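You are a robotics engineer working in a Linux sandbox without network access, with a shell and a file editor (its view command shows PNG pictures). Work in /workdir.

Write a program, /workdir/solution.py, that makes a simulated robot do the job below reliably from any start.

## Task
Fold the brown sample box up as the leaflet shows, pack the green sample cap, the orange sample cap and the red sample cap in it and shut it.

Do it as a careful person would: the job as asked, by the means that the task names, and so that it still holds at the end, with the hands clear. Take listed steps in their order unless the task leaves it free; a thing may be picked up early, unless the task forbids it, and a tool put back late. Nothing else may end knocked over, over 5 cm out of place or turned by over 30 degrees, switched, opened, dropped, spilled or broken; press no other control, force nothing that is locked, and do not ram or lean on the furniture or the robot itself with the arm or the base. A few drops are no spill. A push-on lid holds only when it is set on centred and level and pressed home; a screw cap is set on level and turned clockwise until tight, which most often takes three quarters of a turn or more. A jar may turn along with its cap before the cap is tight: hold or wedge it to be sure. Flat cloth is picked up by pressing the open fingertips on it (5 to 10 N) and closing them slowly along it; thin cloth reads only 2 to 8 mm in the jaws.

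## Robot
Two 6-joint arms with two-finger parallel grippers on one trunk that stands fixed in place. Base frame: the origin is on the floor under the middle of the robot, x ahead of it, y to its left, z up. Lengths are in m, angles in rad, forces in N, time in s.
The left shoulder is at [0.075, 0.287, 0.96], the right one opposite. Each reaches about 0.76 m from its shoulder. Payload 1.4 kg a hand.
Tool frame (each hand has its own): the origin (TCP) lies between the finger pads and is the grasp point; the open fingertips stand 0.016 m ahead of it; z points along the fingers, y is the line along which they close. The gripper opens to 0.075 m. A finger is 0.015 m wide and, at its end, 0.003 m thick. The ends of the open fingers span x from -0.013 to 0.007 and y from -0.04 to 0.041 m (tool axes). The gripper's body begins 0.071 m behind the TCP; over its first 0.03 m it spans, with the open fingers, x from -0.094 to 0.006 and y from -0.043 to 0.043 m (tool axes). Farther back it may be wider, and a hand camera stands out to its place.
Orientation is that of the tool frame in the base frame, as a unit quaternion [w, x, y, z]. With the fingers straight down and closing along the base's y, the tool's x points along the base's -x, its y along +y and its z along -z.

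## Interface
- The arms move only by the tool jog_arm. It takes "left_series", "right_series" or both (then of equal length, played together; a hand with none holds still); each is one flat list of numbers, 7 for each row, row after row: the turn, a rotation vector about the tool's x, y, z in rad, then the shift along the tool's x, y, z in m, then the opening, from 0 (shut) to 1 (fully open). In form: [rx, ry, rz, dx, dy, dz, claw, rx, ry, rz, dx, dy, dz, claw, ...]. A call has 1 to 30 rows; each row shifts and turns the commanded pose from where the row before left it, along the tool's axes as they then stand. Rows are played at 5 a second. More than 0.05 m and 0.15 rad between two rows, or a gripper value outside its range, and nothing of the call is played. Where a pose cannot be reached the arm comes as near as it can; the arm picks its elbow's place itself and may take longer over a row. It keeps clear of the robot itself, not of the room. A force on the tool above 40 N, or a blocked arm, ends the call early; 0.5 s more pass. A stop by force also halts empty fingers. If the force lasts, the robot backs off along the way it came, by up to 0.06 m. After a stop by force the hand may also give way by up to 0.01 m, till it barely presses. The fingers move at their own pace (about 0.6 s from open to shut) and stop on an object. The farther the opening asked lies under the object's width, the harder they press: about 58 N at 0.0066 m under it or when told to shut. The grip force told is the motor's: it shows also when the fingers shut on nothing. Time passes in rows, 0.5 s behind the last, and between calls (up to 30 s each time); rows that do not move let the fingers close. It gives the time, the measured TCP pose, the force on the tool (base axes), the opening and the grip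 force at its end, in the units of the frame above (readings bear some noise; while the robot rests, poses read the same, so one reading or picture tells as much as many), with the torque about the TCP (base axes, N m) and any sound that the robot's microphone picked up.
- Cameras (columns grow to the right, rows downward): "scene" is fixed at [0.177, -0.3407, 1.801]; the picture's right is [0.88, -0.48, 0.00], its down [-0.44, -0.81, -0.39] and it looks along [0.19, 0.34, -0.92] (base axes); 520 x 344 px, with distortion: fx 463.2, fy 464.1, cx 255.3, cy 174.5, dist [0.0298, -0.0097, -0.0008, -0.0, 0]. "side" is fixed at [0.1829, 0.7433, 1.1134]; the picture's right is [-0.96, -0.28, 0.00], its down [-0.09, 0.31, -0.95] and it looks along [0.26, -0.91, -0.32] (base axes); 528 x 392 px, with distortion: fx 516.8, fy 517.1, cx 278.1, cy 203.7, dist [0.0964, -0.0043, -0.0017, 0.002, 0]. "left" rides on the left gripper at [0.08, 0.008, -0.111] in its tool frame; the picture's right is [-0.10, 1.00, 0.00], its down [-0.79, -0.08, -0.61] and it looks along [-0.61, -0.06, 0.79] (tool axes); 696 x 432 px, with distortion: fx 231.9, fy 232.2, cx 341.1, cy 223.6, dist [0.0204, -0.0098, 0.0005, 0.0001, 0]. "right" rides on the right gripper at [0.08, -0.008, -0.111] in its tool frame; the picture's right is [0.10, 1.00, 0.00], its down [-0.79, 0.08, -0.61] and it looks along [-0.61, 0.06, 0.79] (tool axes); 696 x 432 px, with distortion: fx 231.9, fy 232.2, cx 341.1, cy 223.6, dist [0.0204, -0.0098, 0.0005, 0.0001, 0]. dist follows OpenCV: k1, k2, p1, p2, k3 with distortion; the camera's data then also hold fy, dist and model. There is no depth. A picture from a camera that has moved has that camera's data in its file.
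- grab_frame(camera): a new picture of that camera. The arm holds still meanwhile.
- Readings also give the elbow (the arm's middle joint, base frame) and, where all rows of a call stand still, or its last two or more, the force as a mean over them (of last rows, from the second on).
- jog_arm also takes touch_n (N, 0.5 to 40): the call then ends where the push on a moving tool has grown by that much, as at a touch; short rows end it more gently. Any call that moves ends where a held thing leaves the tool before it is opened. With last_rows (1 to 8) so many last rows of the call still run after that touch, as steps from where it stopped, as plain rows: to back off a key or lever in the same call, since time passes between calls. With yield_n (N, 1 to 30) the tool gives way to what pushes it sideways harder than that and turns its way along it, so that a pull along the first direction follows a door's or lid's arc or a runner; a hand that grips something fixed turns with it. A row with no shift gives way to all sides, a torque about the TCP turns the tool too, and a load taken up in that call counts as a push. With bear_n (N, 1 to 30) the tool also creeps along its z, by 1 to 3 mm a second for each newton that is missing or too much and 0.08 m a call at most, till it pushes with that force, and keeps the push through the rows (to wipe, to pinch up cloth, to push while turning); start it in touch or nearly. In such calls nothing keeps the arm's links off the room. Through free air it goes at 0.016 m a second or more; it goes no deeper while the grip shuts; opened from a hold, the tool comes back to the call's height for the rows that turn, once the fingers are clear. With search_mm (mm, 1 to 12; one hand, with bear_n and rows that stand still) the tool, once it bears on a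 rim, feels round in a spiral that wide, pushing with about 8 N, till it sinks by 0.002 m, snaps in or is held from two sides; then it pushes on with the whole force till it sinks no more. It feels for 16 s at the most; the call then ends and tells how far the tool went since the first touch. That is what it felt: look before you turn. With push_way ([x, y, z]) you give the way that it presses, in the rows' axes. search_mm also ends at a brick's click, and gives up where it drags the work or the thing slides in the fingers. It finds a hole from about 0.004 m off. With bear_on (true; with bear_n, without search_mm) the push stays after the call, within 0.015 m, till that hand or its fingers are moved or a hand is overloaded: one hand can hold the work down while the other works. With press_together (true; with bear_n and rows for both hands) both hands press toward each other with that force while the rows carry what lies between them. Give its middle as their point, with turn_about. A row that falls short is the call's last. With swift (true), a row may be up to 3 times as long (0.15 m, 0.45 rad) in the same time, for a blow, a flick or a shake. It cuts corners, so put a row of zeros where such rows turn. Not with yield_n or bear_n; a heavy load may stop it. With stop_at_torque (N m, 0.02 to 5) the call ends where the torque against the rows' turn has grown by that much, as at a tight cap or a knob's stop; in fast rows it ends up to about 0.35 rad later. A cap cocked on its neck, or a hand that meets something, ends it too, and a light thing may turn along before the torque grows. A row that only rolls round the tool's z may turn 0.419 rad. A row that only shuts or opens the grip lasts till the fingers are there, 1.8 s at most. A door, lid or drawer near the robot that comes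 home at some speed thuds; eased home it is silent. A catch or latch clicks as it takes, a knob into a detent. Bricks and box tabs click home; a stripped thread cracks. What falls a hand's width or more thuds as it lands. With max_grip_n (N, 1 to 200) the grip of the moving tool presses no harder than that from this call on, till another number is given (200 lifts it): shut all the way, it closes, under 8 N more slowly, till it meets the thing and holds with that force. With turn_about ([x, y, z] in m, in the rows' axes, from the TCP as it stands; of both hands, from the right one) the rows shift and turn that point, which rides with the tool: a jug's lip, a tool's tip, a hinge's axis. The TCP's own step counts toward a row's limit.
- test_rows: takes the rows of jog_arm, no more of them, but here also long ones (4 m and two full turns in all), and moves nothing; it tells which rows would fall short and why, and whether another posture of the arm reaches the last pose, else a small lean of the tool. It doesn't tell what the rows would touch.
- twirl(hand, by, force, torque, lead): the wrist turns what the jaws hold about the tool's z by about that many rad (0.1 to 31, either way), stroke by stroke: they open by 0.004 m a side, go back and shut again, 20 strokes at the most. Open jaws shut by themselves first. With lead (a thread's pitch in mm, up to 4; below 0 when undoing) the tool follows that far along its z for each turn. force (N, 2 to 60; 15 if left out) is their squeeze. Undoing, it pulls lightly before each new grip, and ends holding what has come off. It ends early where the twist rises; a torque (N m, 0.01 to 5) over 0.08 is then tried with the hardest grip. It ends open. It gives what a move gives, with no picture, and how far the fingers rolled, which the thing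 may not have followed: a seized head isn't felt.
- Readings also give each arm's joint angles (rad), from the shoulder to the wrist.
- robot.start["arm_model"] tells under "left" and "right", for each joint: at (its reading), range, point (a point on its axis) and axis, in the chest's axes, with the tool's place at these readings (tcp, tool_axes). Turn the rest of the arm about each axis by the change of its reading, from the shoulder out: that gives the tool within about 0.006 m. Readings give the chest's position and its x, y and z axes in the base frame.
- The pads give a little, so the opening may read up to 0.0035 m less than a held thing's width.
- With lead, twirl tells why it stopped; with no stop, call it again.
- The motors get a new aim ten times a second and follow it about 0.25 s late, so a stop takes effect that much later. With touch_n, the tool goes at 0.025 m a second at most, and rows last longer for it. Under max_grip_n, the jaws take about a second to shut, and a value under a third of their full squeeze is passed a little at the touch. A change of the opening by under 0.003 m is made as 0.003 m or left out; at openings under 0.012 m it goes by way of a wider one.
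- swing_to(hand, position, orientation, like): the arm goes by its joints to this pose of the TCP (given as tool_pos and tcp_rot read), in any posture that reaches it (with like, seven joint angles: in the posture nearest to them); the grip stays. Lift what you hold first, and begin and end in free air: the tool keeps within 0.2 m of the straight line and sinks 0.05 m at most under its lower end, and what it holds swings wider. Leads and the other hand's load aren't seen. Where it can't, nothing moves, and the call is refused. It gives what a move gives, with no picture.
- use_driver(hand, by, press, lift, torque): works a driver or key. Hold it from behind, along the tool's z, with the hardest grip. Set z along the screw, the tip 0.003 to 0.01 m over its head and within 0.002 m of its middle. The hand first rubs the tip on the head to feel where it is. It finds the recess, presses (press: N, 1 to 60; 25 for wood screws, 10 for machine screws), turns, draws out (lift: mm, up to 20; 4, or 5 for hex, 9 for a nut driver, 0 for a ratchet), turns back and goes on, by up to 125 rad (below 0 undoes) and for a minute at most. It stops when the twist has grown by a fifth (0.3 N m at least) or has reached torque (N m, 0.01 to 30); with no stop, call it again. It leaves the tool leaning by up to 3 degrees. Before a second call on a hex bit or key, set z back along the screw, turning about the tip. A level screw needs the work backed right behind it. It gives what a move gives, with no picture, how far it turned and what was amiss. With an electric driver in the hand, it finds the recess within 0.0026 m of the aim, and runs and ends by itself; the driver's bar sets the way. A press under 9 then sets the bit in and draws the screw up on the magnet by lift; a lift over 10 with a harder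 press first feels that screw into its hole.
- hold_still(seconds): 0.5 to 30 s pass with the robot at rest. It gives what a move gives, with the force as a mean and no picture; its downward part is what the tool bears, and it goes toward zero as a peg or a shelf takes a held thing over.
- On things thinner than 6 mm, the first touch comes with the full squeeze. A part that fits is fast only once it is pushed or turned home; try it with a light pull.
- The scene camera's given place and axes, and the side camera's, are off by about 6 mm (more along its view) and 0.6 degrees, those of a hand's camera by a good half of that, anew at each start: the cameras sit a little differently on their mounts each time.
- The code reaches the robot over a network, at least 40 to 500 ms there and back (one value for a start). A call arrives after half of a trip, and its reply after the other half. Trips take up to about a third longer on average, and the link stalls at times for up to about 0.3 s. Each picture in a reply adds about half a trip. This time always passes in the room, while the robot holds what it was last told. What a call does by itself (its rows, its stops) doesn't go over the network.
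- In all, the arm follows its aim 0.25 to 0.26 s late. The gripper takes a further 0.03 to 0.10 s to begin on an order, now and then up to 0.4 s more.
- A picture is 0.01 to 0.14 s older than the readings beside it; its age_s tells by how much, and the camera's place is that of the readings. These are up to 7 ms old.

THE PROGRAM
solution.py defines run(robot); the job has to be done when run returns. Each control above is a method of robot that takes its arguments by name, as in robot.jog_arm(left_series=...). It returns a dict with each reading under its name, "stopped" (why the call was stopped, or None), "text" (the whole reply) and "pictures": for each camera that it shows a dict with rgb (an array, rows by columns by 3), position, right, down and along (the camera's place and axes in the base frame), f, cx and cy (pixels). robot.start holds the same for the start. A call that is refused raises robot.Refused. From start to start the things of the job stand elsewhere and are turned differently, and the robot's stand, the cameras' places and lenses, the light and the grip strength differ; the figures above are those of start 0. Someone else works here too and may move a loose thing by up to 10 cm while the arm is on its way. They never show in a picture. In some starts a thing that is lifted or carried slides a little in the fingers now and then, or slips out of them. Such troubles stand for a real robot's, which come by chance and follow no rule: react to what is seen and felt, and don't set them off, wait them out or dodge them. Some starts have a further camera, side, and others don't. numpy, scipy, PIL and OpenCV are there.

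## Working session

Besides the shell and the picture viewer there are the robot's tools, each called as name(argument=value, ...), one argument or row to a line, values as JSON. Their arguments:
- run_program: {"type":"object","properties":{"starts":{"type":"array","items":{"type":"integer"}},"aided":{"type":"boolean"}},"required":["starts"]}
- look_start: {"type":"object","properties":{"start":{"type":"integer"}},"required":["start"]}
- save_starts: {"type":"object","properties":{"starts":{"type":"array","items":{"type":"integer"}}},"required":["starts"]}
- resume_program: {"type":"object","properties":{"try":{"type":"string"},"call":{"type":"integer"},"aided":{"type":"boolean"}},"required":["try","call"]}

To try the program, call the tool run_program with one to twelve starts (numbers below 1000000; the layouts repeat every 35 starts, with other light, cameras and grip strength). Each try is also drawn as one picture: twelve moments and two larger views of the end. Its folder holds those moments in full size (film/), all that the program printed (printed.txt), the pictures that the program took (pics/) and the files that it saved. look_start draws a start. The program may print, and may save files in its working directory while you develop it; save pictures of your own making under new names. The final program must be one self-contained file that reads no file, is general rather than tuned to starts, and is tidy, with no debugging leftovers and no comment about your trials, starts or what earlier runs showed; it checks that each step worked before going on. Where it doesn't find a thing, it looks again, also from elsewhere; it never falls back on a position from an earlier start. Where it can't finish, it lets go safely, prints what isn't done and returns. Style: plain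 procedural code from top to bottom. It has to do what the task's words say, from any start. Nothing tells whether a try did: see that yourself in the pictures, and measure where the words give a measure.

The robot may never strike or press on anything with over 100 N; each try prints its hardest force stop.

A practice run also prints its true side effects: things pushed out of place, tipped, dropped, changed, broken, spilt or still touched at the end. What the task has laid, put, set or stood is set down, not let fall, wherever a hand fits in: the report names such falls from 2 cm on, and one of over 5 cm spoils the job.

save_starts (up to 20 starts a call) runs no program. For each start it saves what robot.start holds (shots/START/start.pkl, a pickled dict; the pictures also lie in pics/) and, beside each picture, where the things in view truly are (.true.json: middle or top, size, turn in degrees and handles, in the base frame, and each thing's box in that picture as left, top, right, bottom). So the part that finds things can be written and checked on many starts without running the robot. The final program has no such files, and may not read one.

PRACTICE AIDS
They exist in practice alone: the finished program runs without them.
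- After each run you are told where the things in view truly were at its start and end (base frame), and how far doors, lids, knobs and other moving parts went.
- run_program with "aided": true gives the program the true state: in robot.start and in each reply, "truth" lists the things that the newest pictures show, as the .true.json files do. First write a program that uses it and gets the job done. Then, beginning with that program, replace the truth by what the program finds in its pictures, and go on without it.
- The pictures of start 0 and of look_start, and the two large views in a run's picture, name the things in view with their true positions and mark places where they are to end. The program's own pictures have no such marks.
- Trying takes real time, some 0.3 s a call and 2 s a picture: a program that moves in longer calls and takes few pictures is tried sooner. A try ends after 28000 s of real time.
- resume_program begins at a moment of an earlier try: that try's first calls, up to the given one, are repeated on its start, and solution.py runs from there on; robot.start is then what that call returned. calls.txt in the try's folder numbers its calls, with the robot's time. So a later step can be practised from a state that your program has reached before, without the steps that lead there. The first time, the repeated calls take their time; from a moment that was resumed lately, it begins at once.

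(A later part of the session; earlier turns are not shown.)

```bash
cd /workdir && cat src/d_moves.py
```

```text
# ---------------------------------------------------------------- looking at the box

def box_top():
    return max(solid[:, 2].max() for solid in solids(NOW.box))


def measure(views, guesses, loose, turns, reach):
    """Places the box, scans the loose creases (name -> range) from each guess, and refines the best outcome."""
    outcomes = []
    for guess in guesses:
        box = search(views, {**NOW.box, **guess}, turns, reach)[0]
        box = fit(views, box, dict(x=0.01, y=0.01, yaw=3), (0.001, 0.004), (10, 6)).box
        for name in list(loose) * min(2, len(loose)):
            box[name] = scan(views, box, name, *loose[name])
        outcomes.append((coverage(views, box), box))
    spread = {"x": 0.01, "y": 0.01, "yaw": 3, **dict.fromkeys(PANELS, 0.6), **dict.fromkeys(loose, 6)}
    return fit(views, max(outcomes, key=lambda pair: pair[0])[1], spread, (0.0007, 0.003), (6, 4, 3))


def survey(loose=None, guesses=({},)):
    """Looks at the box with both hands and brings NOW.box up to date. Looks again from higher up if it must."""
    for higher in (0, 0.04, 0.08):
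        middle = spot(30, 0)
        x, y = np.clip(middle[0] - 0.05, 0.3, 0.38), np.clip(middle[1], -0.06, 0.06)
        z = max(TABLE + 0.13, box_top() + 0.05) + higher
        ways = {hand: to(np.array([x, y + s * 0.15, z]), facing(0, 8, -s * 8), 0) for hand, s in SIDE.items()}
        for hand in HANDS:
            rise(hand, z - 0.03)
        for hand in HANDS:
            if SIDE[hand] * (ARM[hand].aim["at"][1] - y) < -0.05:
                travel({hand: ways[hand]})
        travel(ways, hold=4, max_grip_n=FULL_GRIP)
        views = [take_view(hand) for hand in HANDS]
        for turns, reach in (((-15, -10, -5, 0, 5, 10, 15), 0.05), (np.arange(-180, 180, 6), 0.25)):
            result = measure(views, guesses, loose or {}, turns, reach)
            if result.hits > 70 and result.share > 0.7:
                NOW.box = result.box
                return
    raise Trouble("the box can't be made out in the pictures")


# ---------------------------------------------------------------- simple moves

def rise(hand, z):
    """Straight up to a height, or as far toward it as the arm reaches."""
    at, turn = ARM[hand].aim["at"], ARM[hand].aim["turn"]
    for height in np.arange(z, at[2] + 0.01, -0.015):
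        if can_reach(hand, np.append(at[:2], height), turn):
            return go(hand, to(np.append(at[:2], height), push=np.zeros(3)), hold=0)


def come(hand, way, alone=True):
    """Brings a hand to a place over the work. Unless the other hand is holding the box, it makes room."""
    parting = {OTHER[hand]: resting(OTHER[hand])} if alone else {}
    travel({hand: way, **parting}, max_grip_n=FULL_GRIP)


def hover(hand, way, over=0.012, high=0.06, tries=2, alone=True, up=UP):
    """Comes down to just over a waypoint, and settles there."""
    come(hand, dict(way, at=way["at"] + high * up), alone)
    go(hand, to(way["at"] + over * up), step=0.015, hold=3)
    settle(hand, tries)


def press(hand, at, turn, force, alone=True):
    """Holds the card down with the closed fingertips."""
    hover(hand, to(at, turn, 0), high=0.075, tries=1, alone=alone)
    go(hand, to(at), to(push=-force * UP), step=0.005, push_step=2.5)


def lift_off(hand, height=0.075):
    go(hand, to(push=np.zeros(3)), to(ARM[hand].aim["at"] + height * UP), push_step=7, hold=0)


def check_card(hand):
    if not 0.9 < gap(hand) < 6:
        raise Trouble(f"the {hand} hand isn't holding the card")


def take(hand, at, turn, opening=30, high=0.06, alone=True):
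    """Grips standing card by its faces."""
    hover(hand, to(at, turn, opening), 0.03, high, 1, alone, -turn[:, 2])
    go(hand, to(at), step=0.012, hold=2)
    go(hand, to(gap=0), hold=2, max_grip_n=40)
    check_card(hand)


def leave(hand, opening=30, back=0.05):
    aim = ARM[hand].aim
    go(hand, to(gap=opening), to(), to(aim["at"] - back * aim["turn"][:, 2]), hold=0, max_grip_n=FULL_GRIP)


def leaning(yaw, to_u=0.0, to_v=0.0):
    """Tool axes in the box's frame: looking toward yaw, with the fingers tipped toward u and v."""
    return rot(along(np.radians(to_v), -np.radians(to_u), 0)) @ facing(NOW.box["yaw"] + yaw)


def astride(out, pitch, roll):
    """Tool axes with the jaws across a crease whose panel points to out. The tool looks along the crease, away from
    the robot; pitch tips the fingers that way, and roll outward."""
    axis = along(out[1], -out[0], 0)
    return about(axis, roll) @ facing(np.degrees(np.arctan(axis[1] / axis[0])), pitch)


def finger(out, outer, opening, x):
    """The tip of the finger on the outer (1) or inner (-1) side of a crease, when the jaws stand astride it."""
    return fingertip(x, outer * np.sign(astride(out, 0, 0)[:, 1] @ along(*out, 0)) * opening / 2)


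def first_reachable(hand, options, poses):
    """The first option for which the hand reaches all of poses(option) with room to spare, else the roomiest."""
    rooms = []
    for option in options:
        rooms.append(min(clearance(hand, *pose) for pose in poses(option)))
        if rooms[-1] > 0.018:
            break
    if max(rooms) < -0.005:
        raise Trouble(f"the box lies out of the {hand} hand's reach")
    return options[np.argmax(rooms)]


def back_off():
    """Lets go and draws both hands out of the work."""
    for hand in HANDS:
        aim_here(hand)
        aim = ARM[hand].aim
        if aim["at"][2] > TABLE + 0.12 and gap(hand) < 0.9:
            continue
        try:
            if 50 < gap(hand) < 62 and aim["gap"] == 0:
                go(hand, to(np.append(aim["at"][:2], max(TABLE + 0.011, aim["at"][2] - 0.06))), step=0.008)
            leave(hand, min(75, gap(hand) + 20), 0.04)
            rise(hand, TABLE + 0.13)
        except Trouble:
            aim_here(hand)


def achieve(what, done, act, tries, loose=None, guesses=({},)):
    """Acts and looks until the box shows what is wanted."""
    for _ in range(tries):
        if done():
            return
        try:
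            act()
        except (Trouble, NOW.robot.Refused) as trouble:
            print(f"{what}: {trouble}")
            back_off()
        survey(loose, guesses)
    if not done():
        raise Trouble(f"couldn't {what}")


# ---------------------------------------------------------------- shifting the box

def lies_at(x, y, yaw, near=0.014, degrees=5):
    return np.hypot(NOW.box["x"] - x, NOW.box["y"] - y) < near and abs(wrap(NOW.box["yaw"] - yaw)) < degrees


# Small panels, in the box's frame: a fingertip on one of them takes the blank along in any direction
DRAG_POINTS = [(u, s * v) for s in (1, -1) for u, v in ((-88, 121), (0, 122), (85, 121), (180, 111))] + [(246, 0), (-134, 0)]


def drag_stroke(goal, pivot):
    """Slides the flat blank under two fingertips: to the pivot, then round it, then to the goal."""
    middle, twist = spot(50, 0, 3), wrap(goal[2] - NOW.box["yaw"])
    end = np.append(goal[:2], middle[2]) + about(UP, goal[2]) @ (0.05, 0, 0)
    if abs(twist) > 30:
        end = np.append(pivot, middle[2])
        twist = 0 if norm(end - middle) > 0.045 else np.clip(twist, -70, 70)

    def track(u, v, share):
        return np.array([middle + (end - middle) * part + about(UP, twist * part) @ (spot(u, v, 3) - middle)
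                         for part in np.linspace(0, 1.1 * share, 9)])

    def turn(hand, at):
        return facing(-SIDE[hand] * 15, np.interp(at[0], (0.22, 0.36, 0.42, 0.56), (-18, -5, 8, 30)), -SIDE[hand] * 14)

    def pulls(hand, places):
        ways = [(b, (b - a) / max(norm(b - a), 1e-4)) for a, b in zip(places, places[1:])]
        return [to(at + 0.003 * way, turn(hand, at), push=4 * way - 9 * UP) for at, way in ways]

    options = []
    for share in (1, 0.7, 0.4):
        tracks = [track(u, v, share) for u, v in DRAG_POINTS]
        tracks = [places for places in tracks if places[:, 0].min() > max(0.24, table_edges()[0] + 0.025)]
        options += [(np.abs(left[:, :2] - (0.38, 0.15)).mean() + np.abs(right[:, :2] - (0.38, -0.15)).mean() - share,
                     share, {"left": left, "right": right})
                    for left in tracks for right in tracks if (left - right)[:, 1].min() > 0.15]
    for _, share, tips in sorted(options, key=lambda option: option[0]):
        if all(can_reach(hand, at + lift * UP, turn(hand, at)) for hand in HANDS for at in tips[hand] for lift in (0, 0.05)):
            break
    else:
        raise Trouble("the blank lies out of reach")
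    travel({hand: to(tips[hand][0] + 0.04 * UP, turn(hand, tips[hand][0]), 0) for hand in HANDS})
    move({hand: [to(tips[hand][0] + 0.01 * UP)] for hand in HANDS}, step=0.015, hold=2)
    move({hand: [to(tips[hand][0]), to(push=-9 * UP)] for hand in HANDS}, step=0.005, push_step=3)
    move({hand: pulls(hand, tips[hand]) for hand in HANDS}, step=0.015)
    move({hand: [to(where(hand)[0], push=np.zeros(3)), to(where(hand)[0] + 0.05 * UP)] for hand in HANDS}, hold=0)
    x, y = (middle + (end - middle) * share - about(UP, twist * share) @ along(0.05, 0, 0))[:2]
    NOW.box.update(x=x, y=y, yaw=NOW.box["yaw"] + twist * share)


def carry_stroke(goal):
    """Slides the box toward the goal by one of its standing sides, as far as one grip allows."""
    start = np.array([NOW.box[key] for key in POSE])
    change = np.array([goal[0] - start[0], goal[1] - start[1], wrap(goal[2] - start[2])])

    def pose(share, side, heading, pitch):
        x, y, yaw = start + change * share
        return np.array([x, y, TABLE + 0.022]) + about(UP, yaw) @ (0, side * 0.102, 0), facing(yaw + heading, pitch)

    sides = [s for name, s in SIDE.items() if abs(NOW.box[name + " side"] - 90) < 15]
    options = [(-10 * share + pitch / 20 - 3 * SIDE[hand] * pose(share / 2, s, 0, 0)[0][1], hand, share, s, heading, pitch)
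               for hand in HANDS for s in sides for heading in (0, 180) for pitch in (0, 12) for share in (1, 0.6, 0.3)]
    for _, hand, share, *grip in sorted(options):
        path = [pose(part, *grip) for part in np.linspace(0, share, 9)]
        if all(can_reach(hand, at + lift * UP, turn) for at, turn in path for lift in (0, 0.06)):
            take(hand, *path[0])
            go(hand, *[to(at + 0.002 * UP, turn) for at, turn in path[1:]], hold=2)
            NOW.box.update(zip(POSE, start + change * share))
            leave(hand)
            return
    raise Trouble("no side of the box can be gripped")


def bring(goal):
    achieve("bring the box into place", lambda: lies_at(*goal), lambda: carry_stroke(goal), 7)


# ---------------------------------------------------------------- creasing

KEPT = 0.585  # the share of a fold that stays when the card is let go


def pinch(hand, crease, out, length, roll, grip):
    """Starts a flat crease: one finger holds the card down behind it, the other catches the edge and rolls it up."""
    at = spot(*(np.array(crease) - (66 - length) * np.array(out)), 3)
    pitch = first_reachable(hand, range(0, 18, 2), lambda p: [(at, astride(out, p, 32), finger(out, -1, 50, 1))])
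    x = 1 if pitch < 8 else 5
    hover(hand, to(at, astride(out, pitch, roll), 72, point=finger(out, -1, 75, x)))
    go(hand, to(at), to(push=-16 * UP), step=0.005, push_step=3)
    go(hand, to(gap=40, point=finger(out, -1, 66, x)), hold=2, max_grip_n=grip)
    go(hand, to(turn=astride(out, pitch, 32), point=finger(out, -1, 50, x)), turn_step=0.09, hold=0)
    go(hand, to(gap=75, point=finger(out, -1, 75, x)), to(push=np.zeros(3)), to(at + 0.01 * UP),
       to(at + 0.05 * UP, astride(out, pitch, 5)), push_step=10, hold=0, max_grip_n=FULL_GRIP)


def lying_low(crease, out, far, pitch):
    """The place, axes and point of a hand whose lower fingertip skims the table, far from a crease."""
    return spot(*(np.array(crease) + far * np.array(out)), 4.5), astride(out, pitch, -62), finger(out, 1, 30, 5)


def fork(hand, crease, out, length, depth, pitch, alone=True):
    """Slides one finger under a raised panel, to depth from its crease, and closes the other on it."""
    at, turn, point = lying_low(crease, out, length + 8, pitch)
    hover(hand, to(at, turn, 30, point=point), over=0.0025, high=0.055, alone=alone)
    go(hand, *[to(lying_low(crease, out, far, pitch)[0]) for far in (length + 2, depth)], step=0.006, hold=2)
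    go(hand, to(point=finger(out, 1, 16, 5)), to(gap=0, point=finger(out, 1, -8, 5)), hold=2, max_grip_n=50)
    use(hand, fingertip(5))
    check_card(hand)


def fold(hand, crease, out, length, top, slide):
    """Folds a panel over to top degrees and eases it back. The box slides along to keep the arm in reach."""
    def pose(angle, pitch, slid):
        far = 19 * cos(angle) + slid
        return spot(*(np.array(crease) + far * np.array(out)), 3 + 19 * sin(angle)), astride(out, pitch, angle - 90)

    def over(pitch):
        return [pose(angle, pitch, slide * (angle - 28) / (top - 28)) for angle in np.linspace(38, top, 8)]

    pitch = first_reachable(hand, range(8, 36, 2), lambda p: over(p) + [lying_low(crease, out, length + 8, p)])
    fork(hand, crease, out, length, 21, pitch)
    go(hand, *[to(*step) for step in over(pitch)], hold=2)
    wait(8)
    go(hand, *[to(*pose(top * (KEPT + (1 - KEPT) * share), pitch, slide * share)) for share in np.linspace(1, 0, 5)])
    leave(hand)


def start_crease(hand, names, crease, out, length, elsewhere):
    """Pinches, each time a little differently, until the panel's edge stands high enough for a finger."""
    manners = zip(cycle((0, 0, 1, 0.5, -0.5)), cycle((-4.2, -4.2, -5.7, -3.2)), cycle((10, 10, 13)))

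    def act():
        shift, roll, grip = next(manners)
        pinch(hand, np.array(crease) + shift * np.array(elsewhere), out, length, roll, grip)

    achieve("lift the " + names[0], lambda: length * sin(sum(NOW.box[name] for name in names)) > 9.5, act, 16,
            dict.fromkeys(names[:1], (0, 44)))


def stand_up(hand, name, crease, out, length, top=152, slide=0):
    """Folds a panel to top degrees, so that it springs back to where it is wanted."""
    def act():
        start_crease(hand, [name], crease, out, length, 20 * np.abs(out[::-1]))
        fold(hand, crease, out, length, top, slide)
        NOW.box[name] = top * KEPT

    ears = {child: (-30, 20) for child, panel in PANELS.items() if panel[0] == name}
    achieve("fold the " + name, lambda: NOW.box[name] > top * KEPT - 12, act, 3, {name: (0, 110), **ears})
```

```bash
cd /workdir && cat src/a_arms.py src/z_run.py src/dbg.py
```

```text
"""Folds a die-cut mailer box, packs three caps in it and shuts it, with two arms.

The flat blank first serves as a calibration target for both arms. Each crease is then started by a pinch, folded
well past its place to beat the spring of the card, and measured in the hand cameras against a jointed model.
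The base frame is in metres. The box frame is in millimetres: u from the front wall to the lid, v to the left of
that, z up from the table. Angles of tools and creases are in degrees, joint angles in radians.
"""
import re
from itertools import cycle
from types import SimpleNamespace

import cv2
import numpy as np
from scipy.ndimage import (binary_fill_holes, distance_transform_edt, gaussian_filter1d, map_coordinates,
                           uniform_filter1d)
from scipy.optimize import least_squares
from scipy.spatial.transform import Rotation

HANDS = ("left", "right")
SIDE = {"left": 1, "right": -1}
OTHER = {"left": "right", "right": "left"}
TABLE = 0.74
UP = np.array([0.0, 0.0, 1.0])
FINGERS_DOWN = np.diag([-1.0, 1.0, -1.0])
WRIST_TO_TOOL = np.array([[0.0, 0, 1], [0, 1, 0], [-1, 0, 0]])
TOOL_OFFSET = np.array([0.044, 0, 0.1663])
JOINT_LOW = np.array([-2.58, -1.535, 0.27, -1.535, 0.035, -2.059])
JOINT_HIGH = np.array([3.01, 2.059, 3.054, 1.535, 3.106, 2.059])
JOINT_STIFFNESS = np.array([80, 80, 80, 10, 10, 10.0])
JOINT_FRICTION = np.radians([0.4, 1.1, 0.85, 1.0, 0.75, 0.8])
JOINT_PLAY = np.radians([0.14, 0.09, 0.08, 0.16, 0.14, 0.25])
JOINT_SAG = np.radians([0, 0, 0, 0.7, 0.7, 0.3])
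FULL_GRIP = 200
# The robot keeps these balls (x, y, z in the tool frame, radius) off its shoulders and the block under its trunk
GUARD_BALLS = np.array([(-15, 0, -47, 49), (-69, 0, -87, 61), (85, 0, -124, 33), (-44, 0, -166, 45)]) / 1000
TRUNK = np.array([0.144, 0.414, 0.85])
LEAFLET_TOP = TABLE + 0.27

NOW = SimpleNamespace(robot=None, reply=None, sounds="", box=None, free=None, leaflets=None, caps={}, places={})
ARM = {hand: SimpleNamespace() for hand in HANDS}


class Trouble(Exception):
    """A move was stopped or can't be made, or a check failed."""


# ---------------------------------------------------------------- geometry

def rot(vector):
    return cv2.Rodrigues(np.asarray(vector, float))[0]


def rotvec(matrix):
    return cv2.Rodrigues(matrix)[0].ravel()


def about(axis, degrees):
    return rot(np.asarray(axis, float) * np.radians(degrees))


def norm(vector):
    return float(np.linalg.norm(vector))


def sin(degrees):
    return np.sin(np.radians(degrees))


def cos(degrees):
    return np.cos(np.radians(degrees))


def wrap(degrees):
    return (degrees + 180) % 360 - 180


def facing(yaw, pitch=0.0, roll=0.0):
    """Fingers down and the camera looking toward yaw; pitch tips the fingers that way, roll to the left of it."""
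    return about(UP, yaw) @ about((1, 0, 0), roll) @ about((0, -1, 0), pitch) @ FINGERS_DOWN


def fingertip(x=1.0, y=0.0):
    """A point in the plane of the fingertips, from millimetres along the tool's x and y."""
    return np.array([x, y, 16.0]) / 1000


# ---------------------------------------------------------------- arm model

def shoulder(hand):
    return np.array([0.06, 0.3 * SIDE[hand], 0.96])


def chain(hand, q):
    """The nominal tool place and axes, and the place and axis of each joint."""
    s = SIDE[hand]
    links = (((0, 0, -s), 0, (0.02, 0, 0)), ((0, 1, 0), 0, (0, 0, 0.264)), ((0, 1, 0), np.pi / 2, (0.245, 0, 0.06)),
             ((0, 1, 0), 0, (0.074, 0, 0)), ((0, 0, s), np.pi / 2, (0, 0, 0)), ((-s, 0, 0), 0, (0, 0, 0)))
    place, turn, origins, axes = shoulder(hand), np.eye(3), [], []
    for angle, (axis, zero, link) in zip(q, links):
        origins.append(place)
        axes.append(turn @ axis)
        turn = turn @ rot(np.multiply(axis, angle - zero))
        place = place + turn @ link
    turn = turn @ WRIST_TO_TOOL
    return place + turn @ TOOL_OFFSET, turn, np.array(origins), np.array(axes)


def jacobian(hand, q, point):
    place, turn, origins, axes = chain(hand, q)
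    return np.cross(axes, place + turn @ point - origins).T


def inverse(hand, place, turn):
    """The nominal joint angles for a tool pose."""
    s = SIDE[hand]
    wrist = place - turn @ TOOL_OFFSET - shoulder(hand)
    swing = np.arctan2(wrist[1], wrist[0])
    local = rot(-swing * UP) @ turn @ WRIST_TO_TOOL.T
    dip = np.arctan2(-local[2, 0], local[0, 0])
    out, up = np.hypot(*wrist[:2]) - 0.02 - 0.074 * np.cos(dip), wrist[2] + 0.074 * np.sin(dip)
    upper, fore = 0.264, np.hypot(0.245, 0.06)
    stretch = (out ** 2 + up ** 2 - upper ** 2 - fore ** 2) / (2 * upper * fore)
    if abs(stretch) > 1:
        raise Trouble(f"the {hand} arm can't reach {np.round(place, 3)}")
    bend = np.arccos(stretch)
    lift = np.arctan2(out, up) - np.arctan2(fore * np.sin(bend), upper + fore * np.cos(bend))
    elbow = bend + np.arctan2(0.06, 0.245)
    return np.array([-s * swing, lift, elbow, dip - lift - elbow + np.pi / 2,
                     np.pi / 2 + s * np.arcsin(np.clip(local[1, 0], -1, 1)),
                     -s * np.arctan2(-local[1, 2], local[1, 1])])


def sag(hand, q):
    """How far the wrist joints give under the gripper's weight."""
    return JOINT_SAG * jacobian(hand, q, (-0.035, 0, -0.1))[2] * -8.8


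def true_pose(hand, q, error):
    """The tool pose for joint readings q. error holds six joint offsets, then the shoulder's shift and tilt."""
    q = q + error[:6]
    place, turn = chain(hand, q + sag(hand, q))[:2]
    tilt = rot((*error[9:11], 0))
    return shoulder(hand) + error[6:9] + tilt @ (place - shoulder(hand)), tilt @ turn


def solve(hand, at, turn, point, spare=0.03):
    """The joint readings at which a point of the tool truly lies at the given place."""
    error = ARM[hand].error
    tilt = rot((*error[9:11], 0)).T
    q = inverse(hand, shoulder(hand) + tilt @ (at - turn @ point - shoulder(hand) - error[6:9]), tilt @ turn)
    q = q - sag(hand, q) - error[:6]
    if np.any(q < JOINT_LOW + spare) or np.any(q > JOINT_HIGH - spare):
        raise Trouble(f"a joint of the {hand} arm is at its limit for {np.round(at, 3)}")
    return q


def clearance(hand, at, turn, point=fingertip()):
    """How far the arm keeps off the robot and the leaflets; far below zero for a joint near its limit."""
    try:
        q = solve(hand, at, turn, point, spare=0.1)
    except Trouble:
        return -1
    place, axes, origins, _ = chain(hand, q)
    balls = place + GUARD_BALLS[:, :3] @ axes.T
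    to_trunk = np.linalg.norm(np.maximum(np.abs(balls) - TRUNK, 0), axis=1)
    to_shoulder = np.linalg.norm(np.maximum(np.abs(balls - shoulder(hand)) - 0.048 * UP, 0), axis=1) - 0.04
    wrist = np.array([0.3 * origins[2] + 0.7 * origins[3], origins[3], origins[4]])
    to_leaflets = np.maximum(sample(NOW.leaflets, cell(wrist)), wrist[:, 2] - LEAFLET_TOP) - 0.045
    return min((np.minimum(to_trunk, to_shoulder) - GUARD_BALLS[:, 3]).min(), to_leaflets.min()) if q[2] > 0.62 else -1


def can_reach(hand, at, turn):
    return clearance(hand, at, turn) > 0.011


def less_play(hand, q):
    """Joint readings, less the play on the side that each motor pulls to."""
    return q - JOINT_PLAY * np.clip((ARM[hand].command_q - q) / (JOINT_FRICTION - JOINT_PLAY), -1, 1)


def joints(hand):
    return less_play(hand, np.delete(NOW.reply[hand + "_joint angles"], 2))


def where(hand):
    """The true place of the tool point in use, and the tool's axes."""
    place, turn = true_pose(hand, joints(hand), ARM[hand].error)
    return place + turn @ ARM[hand].aim["point"], turn


def gap(hand):
    return NOW.reply[hand + "_gripper_width"] * 1000


# ---------------------------------------------------------------- moving

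def rebase(hand):
    """Takes the measured pose as the command, as the robot does at the start and after a stop."""
    arm = ARM[hand]
    w, x, y, z = NOW.reply[hand + "_tcp_rot"]
    arm.command = np.array(NOW.reply[hand + "_tool_pos"]), Rotation.from_quat([x, y, z, w]).as_matrix()
    arm.command_q = np.delete(NOW.reply[hand + "_joint angles"], 2)


def aim_here(hand):
    arm = ARM[hand]
    arm.q, arm.heading = joints(hand), np.zeros(6)
    at, turn = where(hand)
    arm.aim.update(at=at, turn=turn, push=np.zeros(3))


def to(at=None, turn=None, gap=None, push=None, point=None):
    """A waypoint: the place of a tool point, the tool's axes, the opening in mm and the force to push with."""
    given = dict(at=at, turn=turn, gap=gap, push=push, point=point)
    return {key: value for key, value in given.items() if value is not None}


def use(hand, point):
    """Steers another point of the tool from now on."""
    aim = ARM[hand].aim
    aim.update(at=aim["at"] + aim["turn"] @ (point - aim["point"]), point=point)


def target(hand, q, aim):
    """The joint command that leads q by the friction and by what it takes to push as aimed."""
    arm = ARM[hand]
    arm.heading = np.clip(arm.heading + (q - arm.q) / np.radians(0.15), -1, 1)
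    arm.q = q
    lead = np.where(arm.heading > 0, *arm.friction) * arm.heading
    lead = lead + jacobian(hand, q, aim["point"]).T @ aim["push"] / JOINT_STIFFNESS
    return np.clip(q + lead, JOINT_LOW + 0.02, JOINT_HIGH - 0.02), aim["gap"]


def row(hand, q, opening):
    arm = ARM[hand]
    (place, turn), (new_place, new_turn) = arm.command, chain(hand, q)[:2]
    shift, twist = turn.T @ (new_place - place), rotvec(turn.T @ new_turn)
    share = 1 / max(1, norm(shift) / 0.049, norm(twist) / 0.148)
    arm.command, arm.command_q = (place + turn @ shift * share, turn @ rot(twist * share)), q
    return [float(value) for value in (*twist * share, *shift * share, np.clip(opening / 75, 0, 1))]


def play(targets, **options):
    """Plays joint commands for one or both hands. Springy card can look like a lost load: that stop is passed."""
    NOW.sounds = ""
    for _ in range(20):
        count = len(next(iter(targets.values())))
        if not count:
            return
        idle = {hand: [(arm.command_q, arm.aim["gap"])] * count for hand, arm in ARM.items()}
        series = {hand + "_series": [value for step in steps[:30] for value in row(hand, *step)]
                  for hand, steps in targets.items()}
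        NOW.reply = NOW.robot.jog_arm(**series, **options)
        text = NOW.reply["text"]
        NOW.sounds += " ".join(re.findall("heard.*", text))
        if not NOW.reply["stopped"] and "out of reach" not in text:
            targets = {hand: steps[30:] for hand, steps in targets.items()}
            continue
        for hand in HANDS:
            rebase(hand)
        stop = re.search(r"stopped in row (\d+)", text)
        if not stop or "left the tool" not in text:
            break
        done = min(int(stop.group(1)), count) - 1
        targets = {hand: steps[done:done + 1] + steps[done:] for hand, steps in {**idle, **targets}.items()}
    for hand in HANDS:
        aim_here(hand)
    raise Trouble(f"a move was cut short ({NOW.reply['stopped']})")


def blend(start, end, share):
    mixed = {key: start[key] + (end[key] - start[key]) * share for key in ("at", "push", "point")}
    return dict(mixed, gap=end["gap"], turn=start["turn"] @ rot(rotvec(start["turn"].T @ end["turn"]) * share))


def move(ways, step=0.025, turn_step=0.11, push_step=5, hold=1, **options):
    """Moves one or both hands along straight lines through their waypoints, then holds for some rows."""
    aims = {hand: [ARM[hand].aim] for hand in ways}
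    for leg in zip(*ways.values()):
        ends = {hand: (aims[hand][-1], {**aims[hand][-1], **way}) for hand, way in zip(ways, leg)}
        count = max(max(1, norm(b["at"] - a["at"]) / step, norm(b["point"] - a["point"]) / step,
                        norm(rotvec(a["turn"].T @ b["turn"])) / turn_step, norm(b["push"] - a["push"]) / push_step)
                    for a, b in ends.values())
        count = int(np.ceil(count - 1e-6))
        for hand in ways:
            aims[hand] += [blend(*ends[hand], (i + 1) / count) for i in range(count)]
    aims = {hand: steps[1:] + steps[-1:] * hold for hand, steps in aims.items()}
    poses = {hand: [solve(hand, aim["at"], aim["turn"], aim["point"]) for aim in aims[hand]] for hand in ways}
    for hand in ways:
        ARM[hand].aim = aims[hand][-1]
    play({hand: [target(hand, *pair) for pair in zip(poses[hand], aims[hand])] for hand in ways}, **options)


def go(hand, *ways, **options):
    move({hand: ways}, **options)


def travel(ways, hold=0, **options):
    """Moves one or both hands by their joints through free air."""
    aims = {hand: {**ARM[hand].aim, "push": np.zeros(3), "point": fingertip(), **way} for hand, way in ways.items()}
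    ends = {hand: (ARM[hand].q, solve(hand, aim["at"], aim["turn"], aim["point"])) for hand, aim in aims.items()}
    count = 1
    for hand in ways:
        poses = [chain(hand, q) for q in np.linspace(*ends[hand], 11)]
        for a, b in zip(poses, poses[1:]):
            count = max(count, 10 * norm(b[0] - a[0]) / 0.04, 10 * norm(rotvec(a[1].T @ b[1])) / 0.125)
        ARM[hand].aim = aims[hand]
    shares = np.minimum(1, np.arange(1, np.ceil(count) + 1 + hold) / np.ceil(count))
    play({hand: [target(hand, a + (b - a) * share, aims[hand]) for share in shares]
          for hand, (a, b) in ends.items()}, **options)


def settle(hand, tries=2):
    """Learns each joint's friction from where it came to rest, and closes in on the aim."""
    arm = ARM[hand]
    for left in range(tries, -1, -1):
        arm.q = joints(hand)
        lag = (arm.command_q - arm.q) * arm.heading
        for j in np.flatnonzero(np.abs(arm.heading) > 0.99):
            arm.friction[int(arm.heading[j] < 0), j] = np.clip(lag[j], 0.2 * JOINT_FRICTION[j], 2.4 * JOINT_FRICTION[j])
        if not left or norm(where(hand)[0] - arm.aim["at"]) < 0.0012:
            return
        go(hand, to(), hold=2)


def servo(ways, most, **options):
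    """Follows waypoints against a load, each hand pushing harder (up to most newtons) for what it falls short."""
    for leg in zip(*ways.values()):
        move({hand: [way] for hand, way in zip(ways, leg)}, **options)
        for hand in ways:
            aim = ARM[hand].aim
            levers = jacobian(hand, joints(hand), aim["point"])
            push = aim["push"] + 0.6 * np.linalg.solve(levers / JOINT_STIFFNESS @ levers.T, aim["at"] - where(hand)[0])
            aim["push"] = push * most / max(most, norm(push))


def wait(seconds):
    NOW.reply = NOW.robot.hold_still(seconds=seconds)



def begin(robot):
    NOW.robot, NOW.reply = robot, robot.start
    for hand, arm in ARM.items():
        arm.error, arm.friction = np.zeros(17), np.array([JOINT_FRICTION, JOINT_FRICTION])
        arm.aim = dict(gap=gap(hand), point=fingertip())
        rebase(hand)
        aim_here(hand)


def run(robot):
    begin(robot)
    for done, (_, step) in enumerate(STEPS):
        try:
            step()
        except (Trouble, robot.Refused) as trouble:
            print(f"Stopped: {trouble}. Not done: {', '.join(name for name, _ in STEPS[done:])}.")
            back_off()
            return
    rest(*HANDS)
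    print("The box is folded, packed and shut.")

# ======================= development hooks (never in the final file)
import sys, pickle, time, traceback, copy, os
np.set_printoptions(precision=4, suppress=True, linewidth=250)
OUT=open('out.txt','w')
def P(*a): print(*a,file=OUT,flush=True)
NAMES={'left side':'left side','right side':'right side','left front ear':'left front ear','right front ear':'right front ear','left back ear':'left back ear','right back ear':'right back ear','front wall':'front','wall top':'top','inner wall':'inner','back wall':'back','lid':'lid','lid flap':'flap','left lid wing':'left wing','right lid wing':'right wing'}
SH={'left side':'LS','right side':'RS','left front ear':'LFE','right front ear':'RFE','left back ear':'LBE','right back ear':'RBE','front':'FW','top':'WT','inner':'IW','back':'BW','lid':'lid','flap':'LF','left wing':'LW','right wing':'RW'}
PIV={'front wall':(-66.7,0),'back wall':(66.6,0),'left side':(0,101.5),'right side':(0,-101.5)}
DB=SimpleNamespace(truth={},calls=0,n=0,t0=time.time(),off=np.zeros(3),last='',save=True,base='')
def truth_of(T):
    A=[];Bb=[];d={}
    for t in T:
        n=t['name'][17:]
        if t['name']=='brown sample box': A.append((0,0));Bb.append(t['centre'][:2]); d['z']=t['centre'][2]*1e3-741; d['tilt']=t['tilt']
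        if n in PIV: A.append(PIV[n]);Bb.append(t['pivot'][:2])
        if n in NAMES and 'now' in t: d[NAMES[n]]=t['now']
    if len(A)>1:
        A=np.array(A)/1e3;Bb=np.array(Bb); a=A-A.mean(0);b=Bb-Bb.mean(0)
        y=np.degrees(np.arctan2((a[:,0]*b[:,1]-a[:,1]*b[:,0]).sum(),(a*b).sum())); c=Bb.mean(0)-about(UP,y)[:2,:2]@A.mean(0); d.update(x=c[0],y=c[1],yaw=y)
    caps=[t['centre'] for t in T if t['name']=='sample cap']
    if caps: d['caps']=caps
    return d
class Spy:
    def __init__(s,r): s.r=r; s.start=r.start; s.Refused=r.Refused
    def __getattr__(s,k):
        f=getattr(s.r,k)
        def g(**kw):
            r=f(**kw); DB.calls+=1; DB.prev=dict(DB.truth); DB.truth.update(truth_of(r.get('truth',[])))
            extra=[l for l in r['text'].split('\n') if l.strip() and not l.startswith(('left_','right_','t:','chest','left joints','right joints','stops so far'))]
            if (extra or r['stopped']) and k!='grab_frame': P('  !!',r['t'],[e[:200] for e in extra])
            return r
        return g
def angles(d,ref=None,tol=1.5): return ' '.join(f'{SH[n]}{d[n]:.0f}' for n in SH if n in d and abs(d[n]-(ref or {}).get(n,0))>tol)
def caller():
    f=sys._getframe(2)
    while f.f_code.co_name in ('play','move','go','travel','servo','settle','_play','<lambda>'): f=f.f_back
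    return f'{f.f_code.co_name}:{f.f_lineno-f.f_code.co_firstlineno}'
def true_in_box():
    T=DB.truth
    if not NOW.box or 'x' not in T: return ''
    p=in_box(np.array([T['x']+DB.off[0],T['y']+DB.off[1],0])); return f" box[{p[0]:.0f} {p[1]:.0f} {wrap(T['yaw']+DB.off[2]-NOW.box['yaw']):.1f}]"+(f" z{T['z']:.0f} tilt{T['tilt']}" if T.get('tilt') or T.get('z',0)>1.5 else '')
_play=play
def play(targets,**kw):
    try: _play(targets,**kw)
    finally:
        s=f"{caller():16s} t{NOW.reply['t']:.0f}"; v=lambda a: '['+' '.join(f'{x:.0f}' for x in a)+']'
        for h in targets:
            p=where(h)[0]; F=np.array(NOW.reply.get(h+'_mean force',NOW.reply[h+'_force']))
            if NOW.box: s+=f" {h[0]}{v(in_box(p))} e{v(in_box(p)-in_box(ARM[h].aim['at']))} w{gap(h):.0f} F{v(about(UP,-NOW.box['yaw'])@F)}"
        P(s,angles(DB.truth,NOW.box)+true_in_box())
_take_view=take_view
def take_view(c):
    v=_take_view(c); DB.n+=1; v.n=DB.n
    if DB.save:
        os.makedirs('views',exist_ok=True)
        pickle.dump(dict({k:x for k,x in vars(v).items() if k not in('logs','warmth','card','light')},truth=dict(DB.truth),box=copy.deepcopy(NOW.box),t=NOW.reply['t'],off=DB.off),open(f'views/{DB.n:03d}.pkl','wb'))
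    return v
_sight_blank=sight_blank
def sight_blank(view,box):
    ok=_sight_blank(view,box); P('sight',view.camera,ok,np.round((view.seen[0]-view.pose[0])*1e3,1),np.round(np.degrees(rotvec(view.seen[1]@view.pose[1].T)),2),np.round(view.apexes.ravel(),1)); return ok
_fit_arms=fit_arms
def fit_arms(views,box):
    t=time.time(); r=_fit_arms(views,box); T=DB.truth
    if 'x' in T: DB.off=np.array([NOW.box['x']-T['x'],NOW.box['y']-T['y'],wrap(NOW.box['yaw']-T['yaw'])])
    P('fit_arms',len(views),round(r,2),'off',np.round(DB.off*[1e3,1e3,1],1),f'{time.time()-t:.1f}s')
    if len(views)>9:
        for h in HANDS: e=ARM[h].error; P('  ',h,np.round(np.degrees(e[:6]),1),np.round(e[6:9]*1e3,1),np.round(np.degrees(e[9:11]),1),np.round(e[11:14]*1e3,1),np.round(np.degrees(e[14:]),2))
        tr=rot(np.radians(NOW.box['yaw']-box['yaw'])*UP); E=[]
        for v in views:
            p=flat([NOW.box['x'],NOW.box['y']])+tr@(v.seen[0]-flat([box['x'],box['y']])); w=rotvec(tr@v.seen[1]@v.pose[1].T); tcp=true_pose(v.camera,v.q,ARM[v.camera].error)[0]
            E.append(np.r_[(p-v.pose[0]+np.cross(w,tcp-p))*1e3,np.degrees(w)])
        P('   rms at tcp',np.round(np.sqrt(np.mean(np.square(E),0)),2),'max',np.round(np.abs(E).max(0),2))
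    return r
def dump(tag):
    os.makedirs('states',exist_ok=True)
    pickle.dump(dict(now={k:v for k,v in vars(NOW).items() if k not in('robot','reply')},arm={h:vars(a) for h,a in ARM.items()},truth=DB.truth,off=DB.off,calls=DB.calls,n=DB.n),open(f'states/{DB.calls:04d}.pkl','wb'))
    P(f'## state {DB.calls} t{NOW.reply["t"]:.0f} real{time.time()-DB.t0:.0f} {tag}')
def diffs(box):
    T=DB.truth
    return ' '.join(f'{SH[n]}{box[n]:.0f}'+(f'({T[n]:.0f})' if n in T and abs(T[n]-box[n])>2.5 else '') for n in SH if abs(box[n])>2.5 or abs(T.get(n,0))>2.5)
_measure=measure
def measure(views,*a):
    t=time.time(); r=_measure(views,*a); P(f'  measure v{views[0].n} hits{r.hits} share{r.share:.2f} {time.time()-t:.1f}s',diffs(r.box)); return r
_survey=survey
def survey(*a,**k):
    _survey(*a,**k); b=NOW.box; P(f"SURVEY {b['x']:.3f} {b['y']:.3f} {b['yaw']%360:.1f}",diffs(b)+true_in_box()); dump('survey')
_find_cap=find_cap
def find_cap(views,colour):
    r=_find_cap(views,colour); C=np.array(DB.truth.get('caps',[[0,0,0]]))[:,:2]+DB.off[:2]
    P('  cap',colour,len(views),r,'' if r is None else np.round((r-C[np.argmin(np.linalg.norm(C-r,axis=1))])*1e3,1)); return r
_move_cap=move_cap
def move_cap(colour,goal,*a):
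    P('MOVE CAP',colour,NOW.caps[colour],'->',goal); _move_cap(colour,goal,*a); dump('cap')
_print=print
def print(*a,**k):
    _print(*a,**k)
    if 'file' not in k: P('PRINT',*a)
def wrap_step(name,step):
    def f():
        dump('step '+name); step()
        if step is set_up: P('places',{k:np.round(v,3).tolist() for k,v in NOW.places.items()},'edges',np.round(table_edges(),3),'caps',NOW.caps)
    return name,f
ALL=STEPS; STEPS=tuple(wrap_step(*s) for s in STEPS); _run=run
def resume(robot,run_no):
    """loads the state saved at this call"""
    import glob
    folder=glob.glob(f'/workdir/runs/{run_no}*')[0]; S=pickle.load(open(folder+f'/states/{RESUME_CALL:04d}.pkl','rb'))
    NOW.robot,NOW.reply=Spy(robot),robot.start; vars(NOW).update(S['now'])
    for h in HANDS: vars(ARM[h]).update(S['arm'][h])
    DB.truth,DB.off,DB.calls,DB.n=S['truth'],S['off'],S['calls'],S['n']; DB.truth.update(truth_of(robot.start.get('truth',[])))
def guarded(f):
    try: f()
    except Exception: P(traceback.format_exc()); _print(traceback.format_exc()[-600:])
    dump('end')
def run(robot):
    DB.truth=truth_of(robot.start.get('truth',[])); guarded(lambda:_run(Spy(robot)))
```

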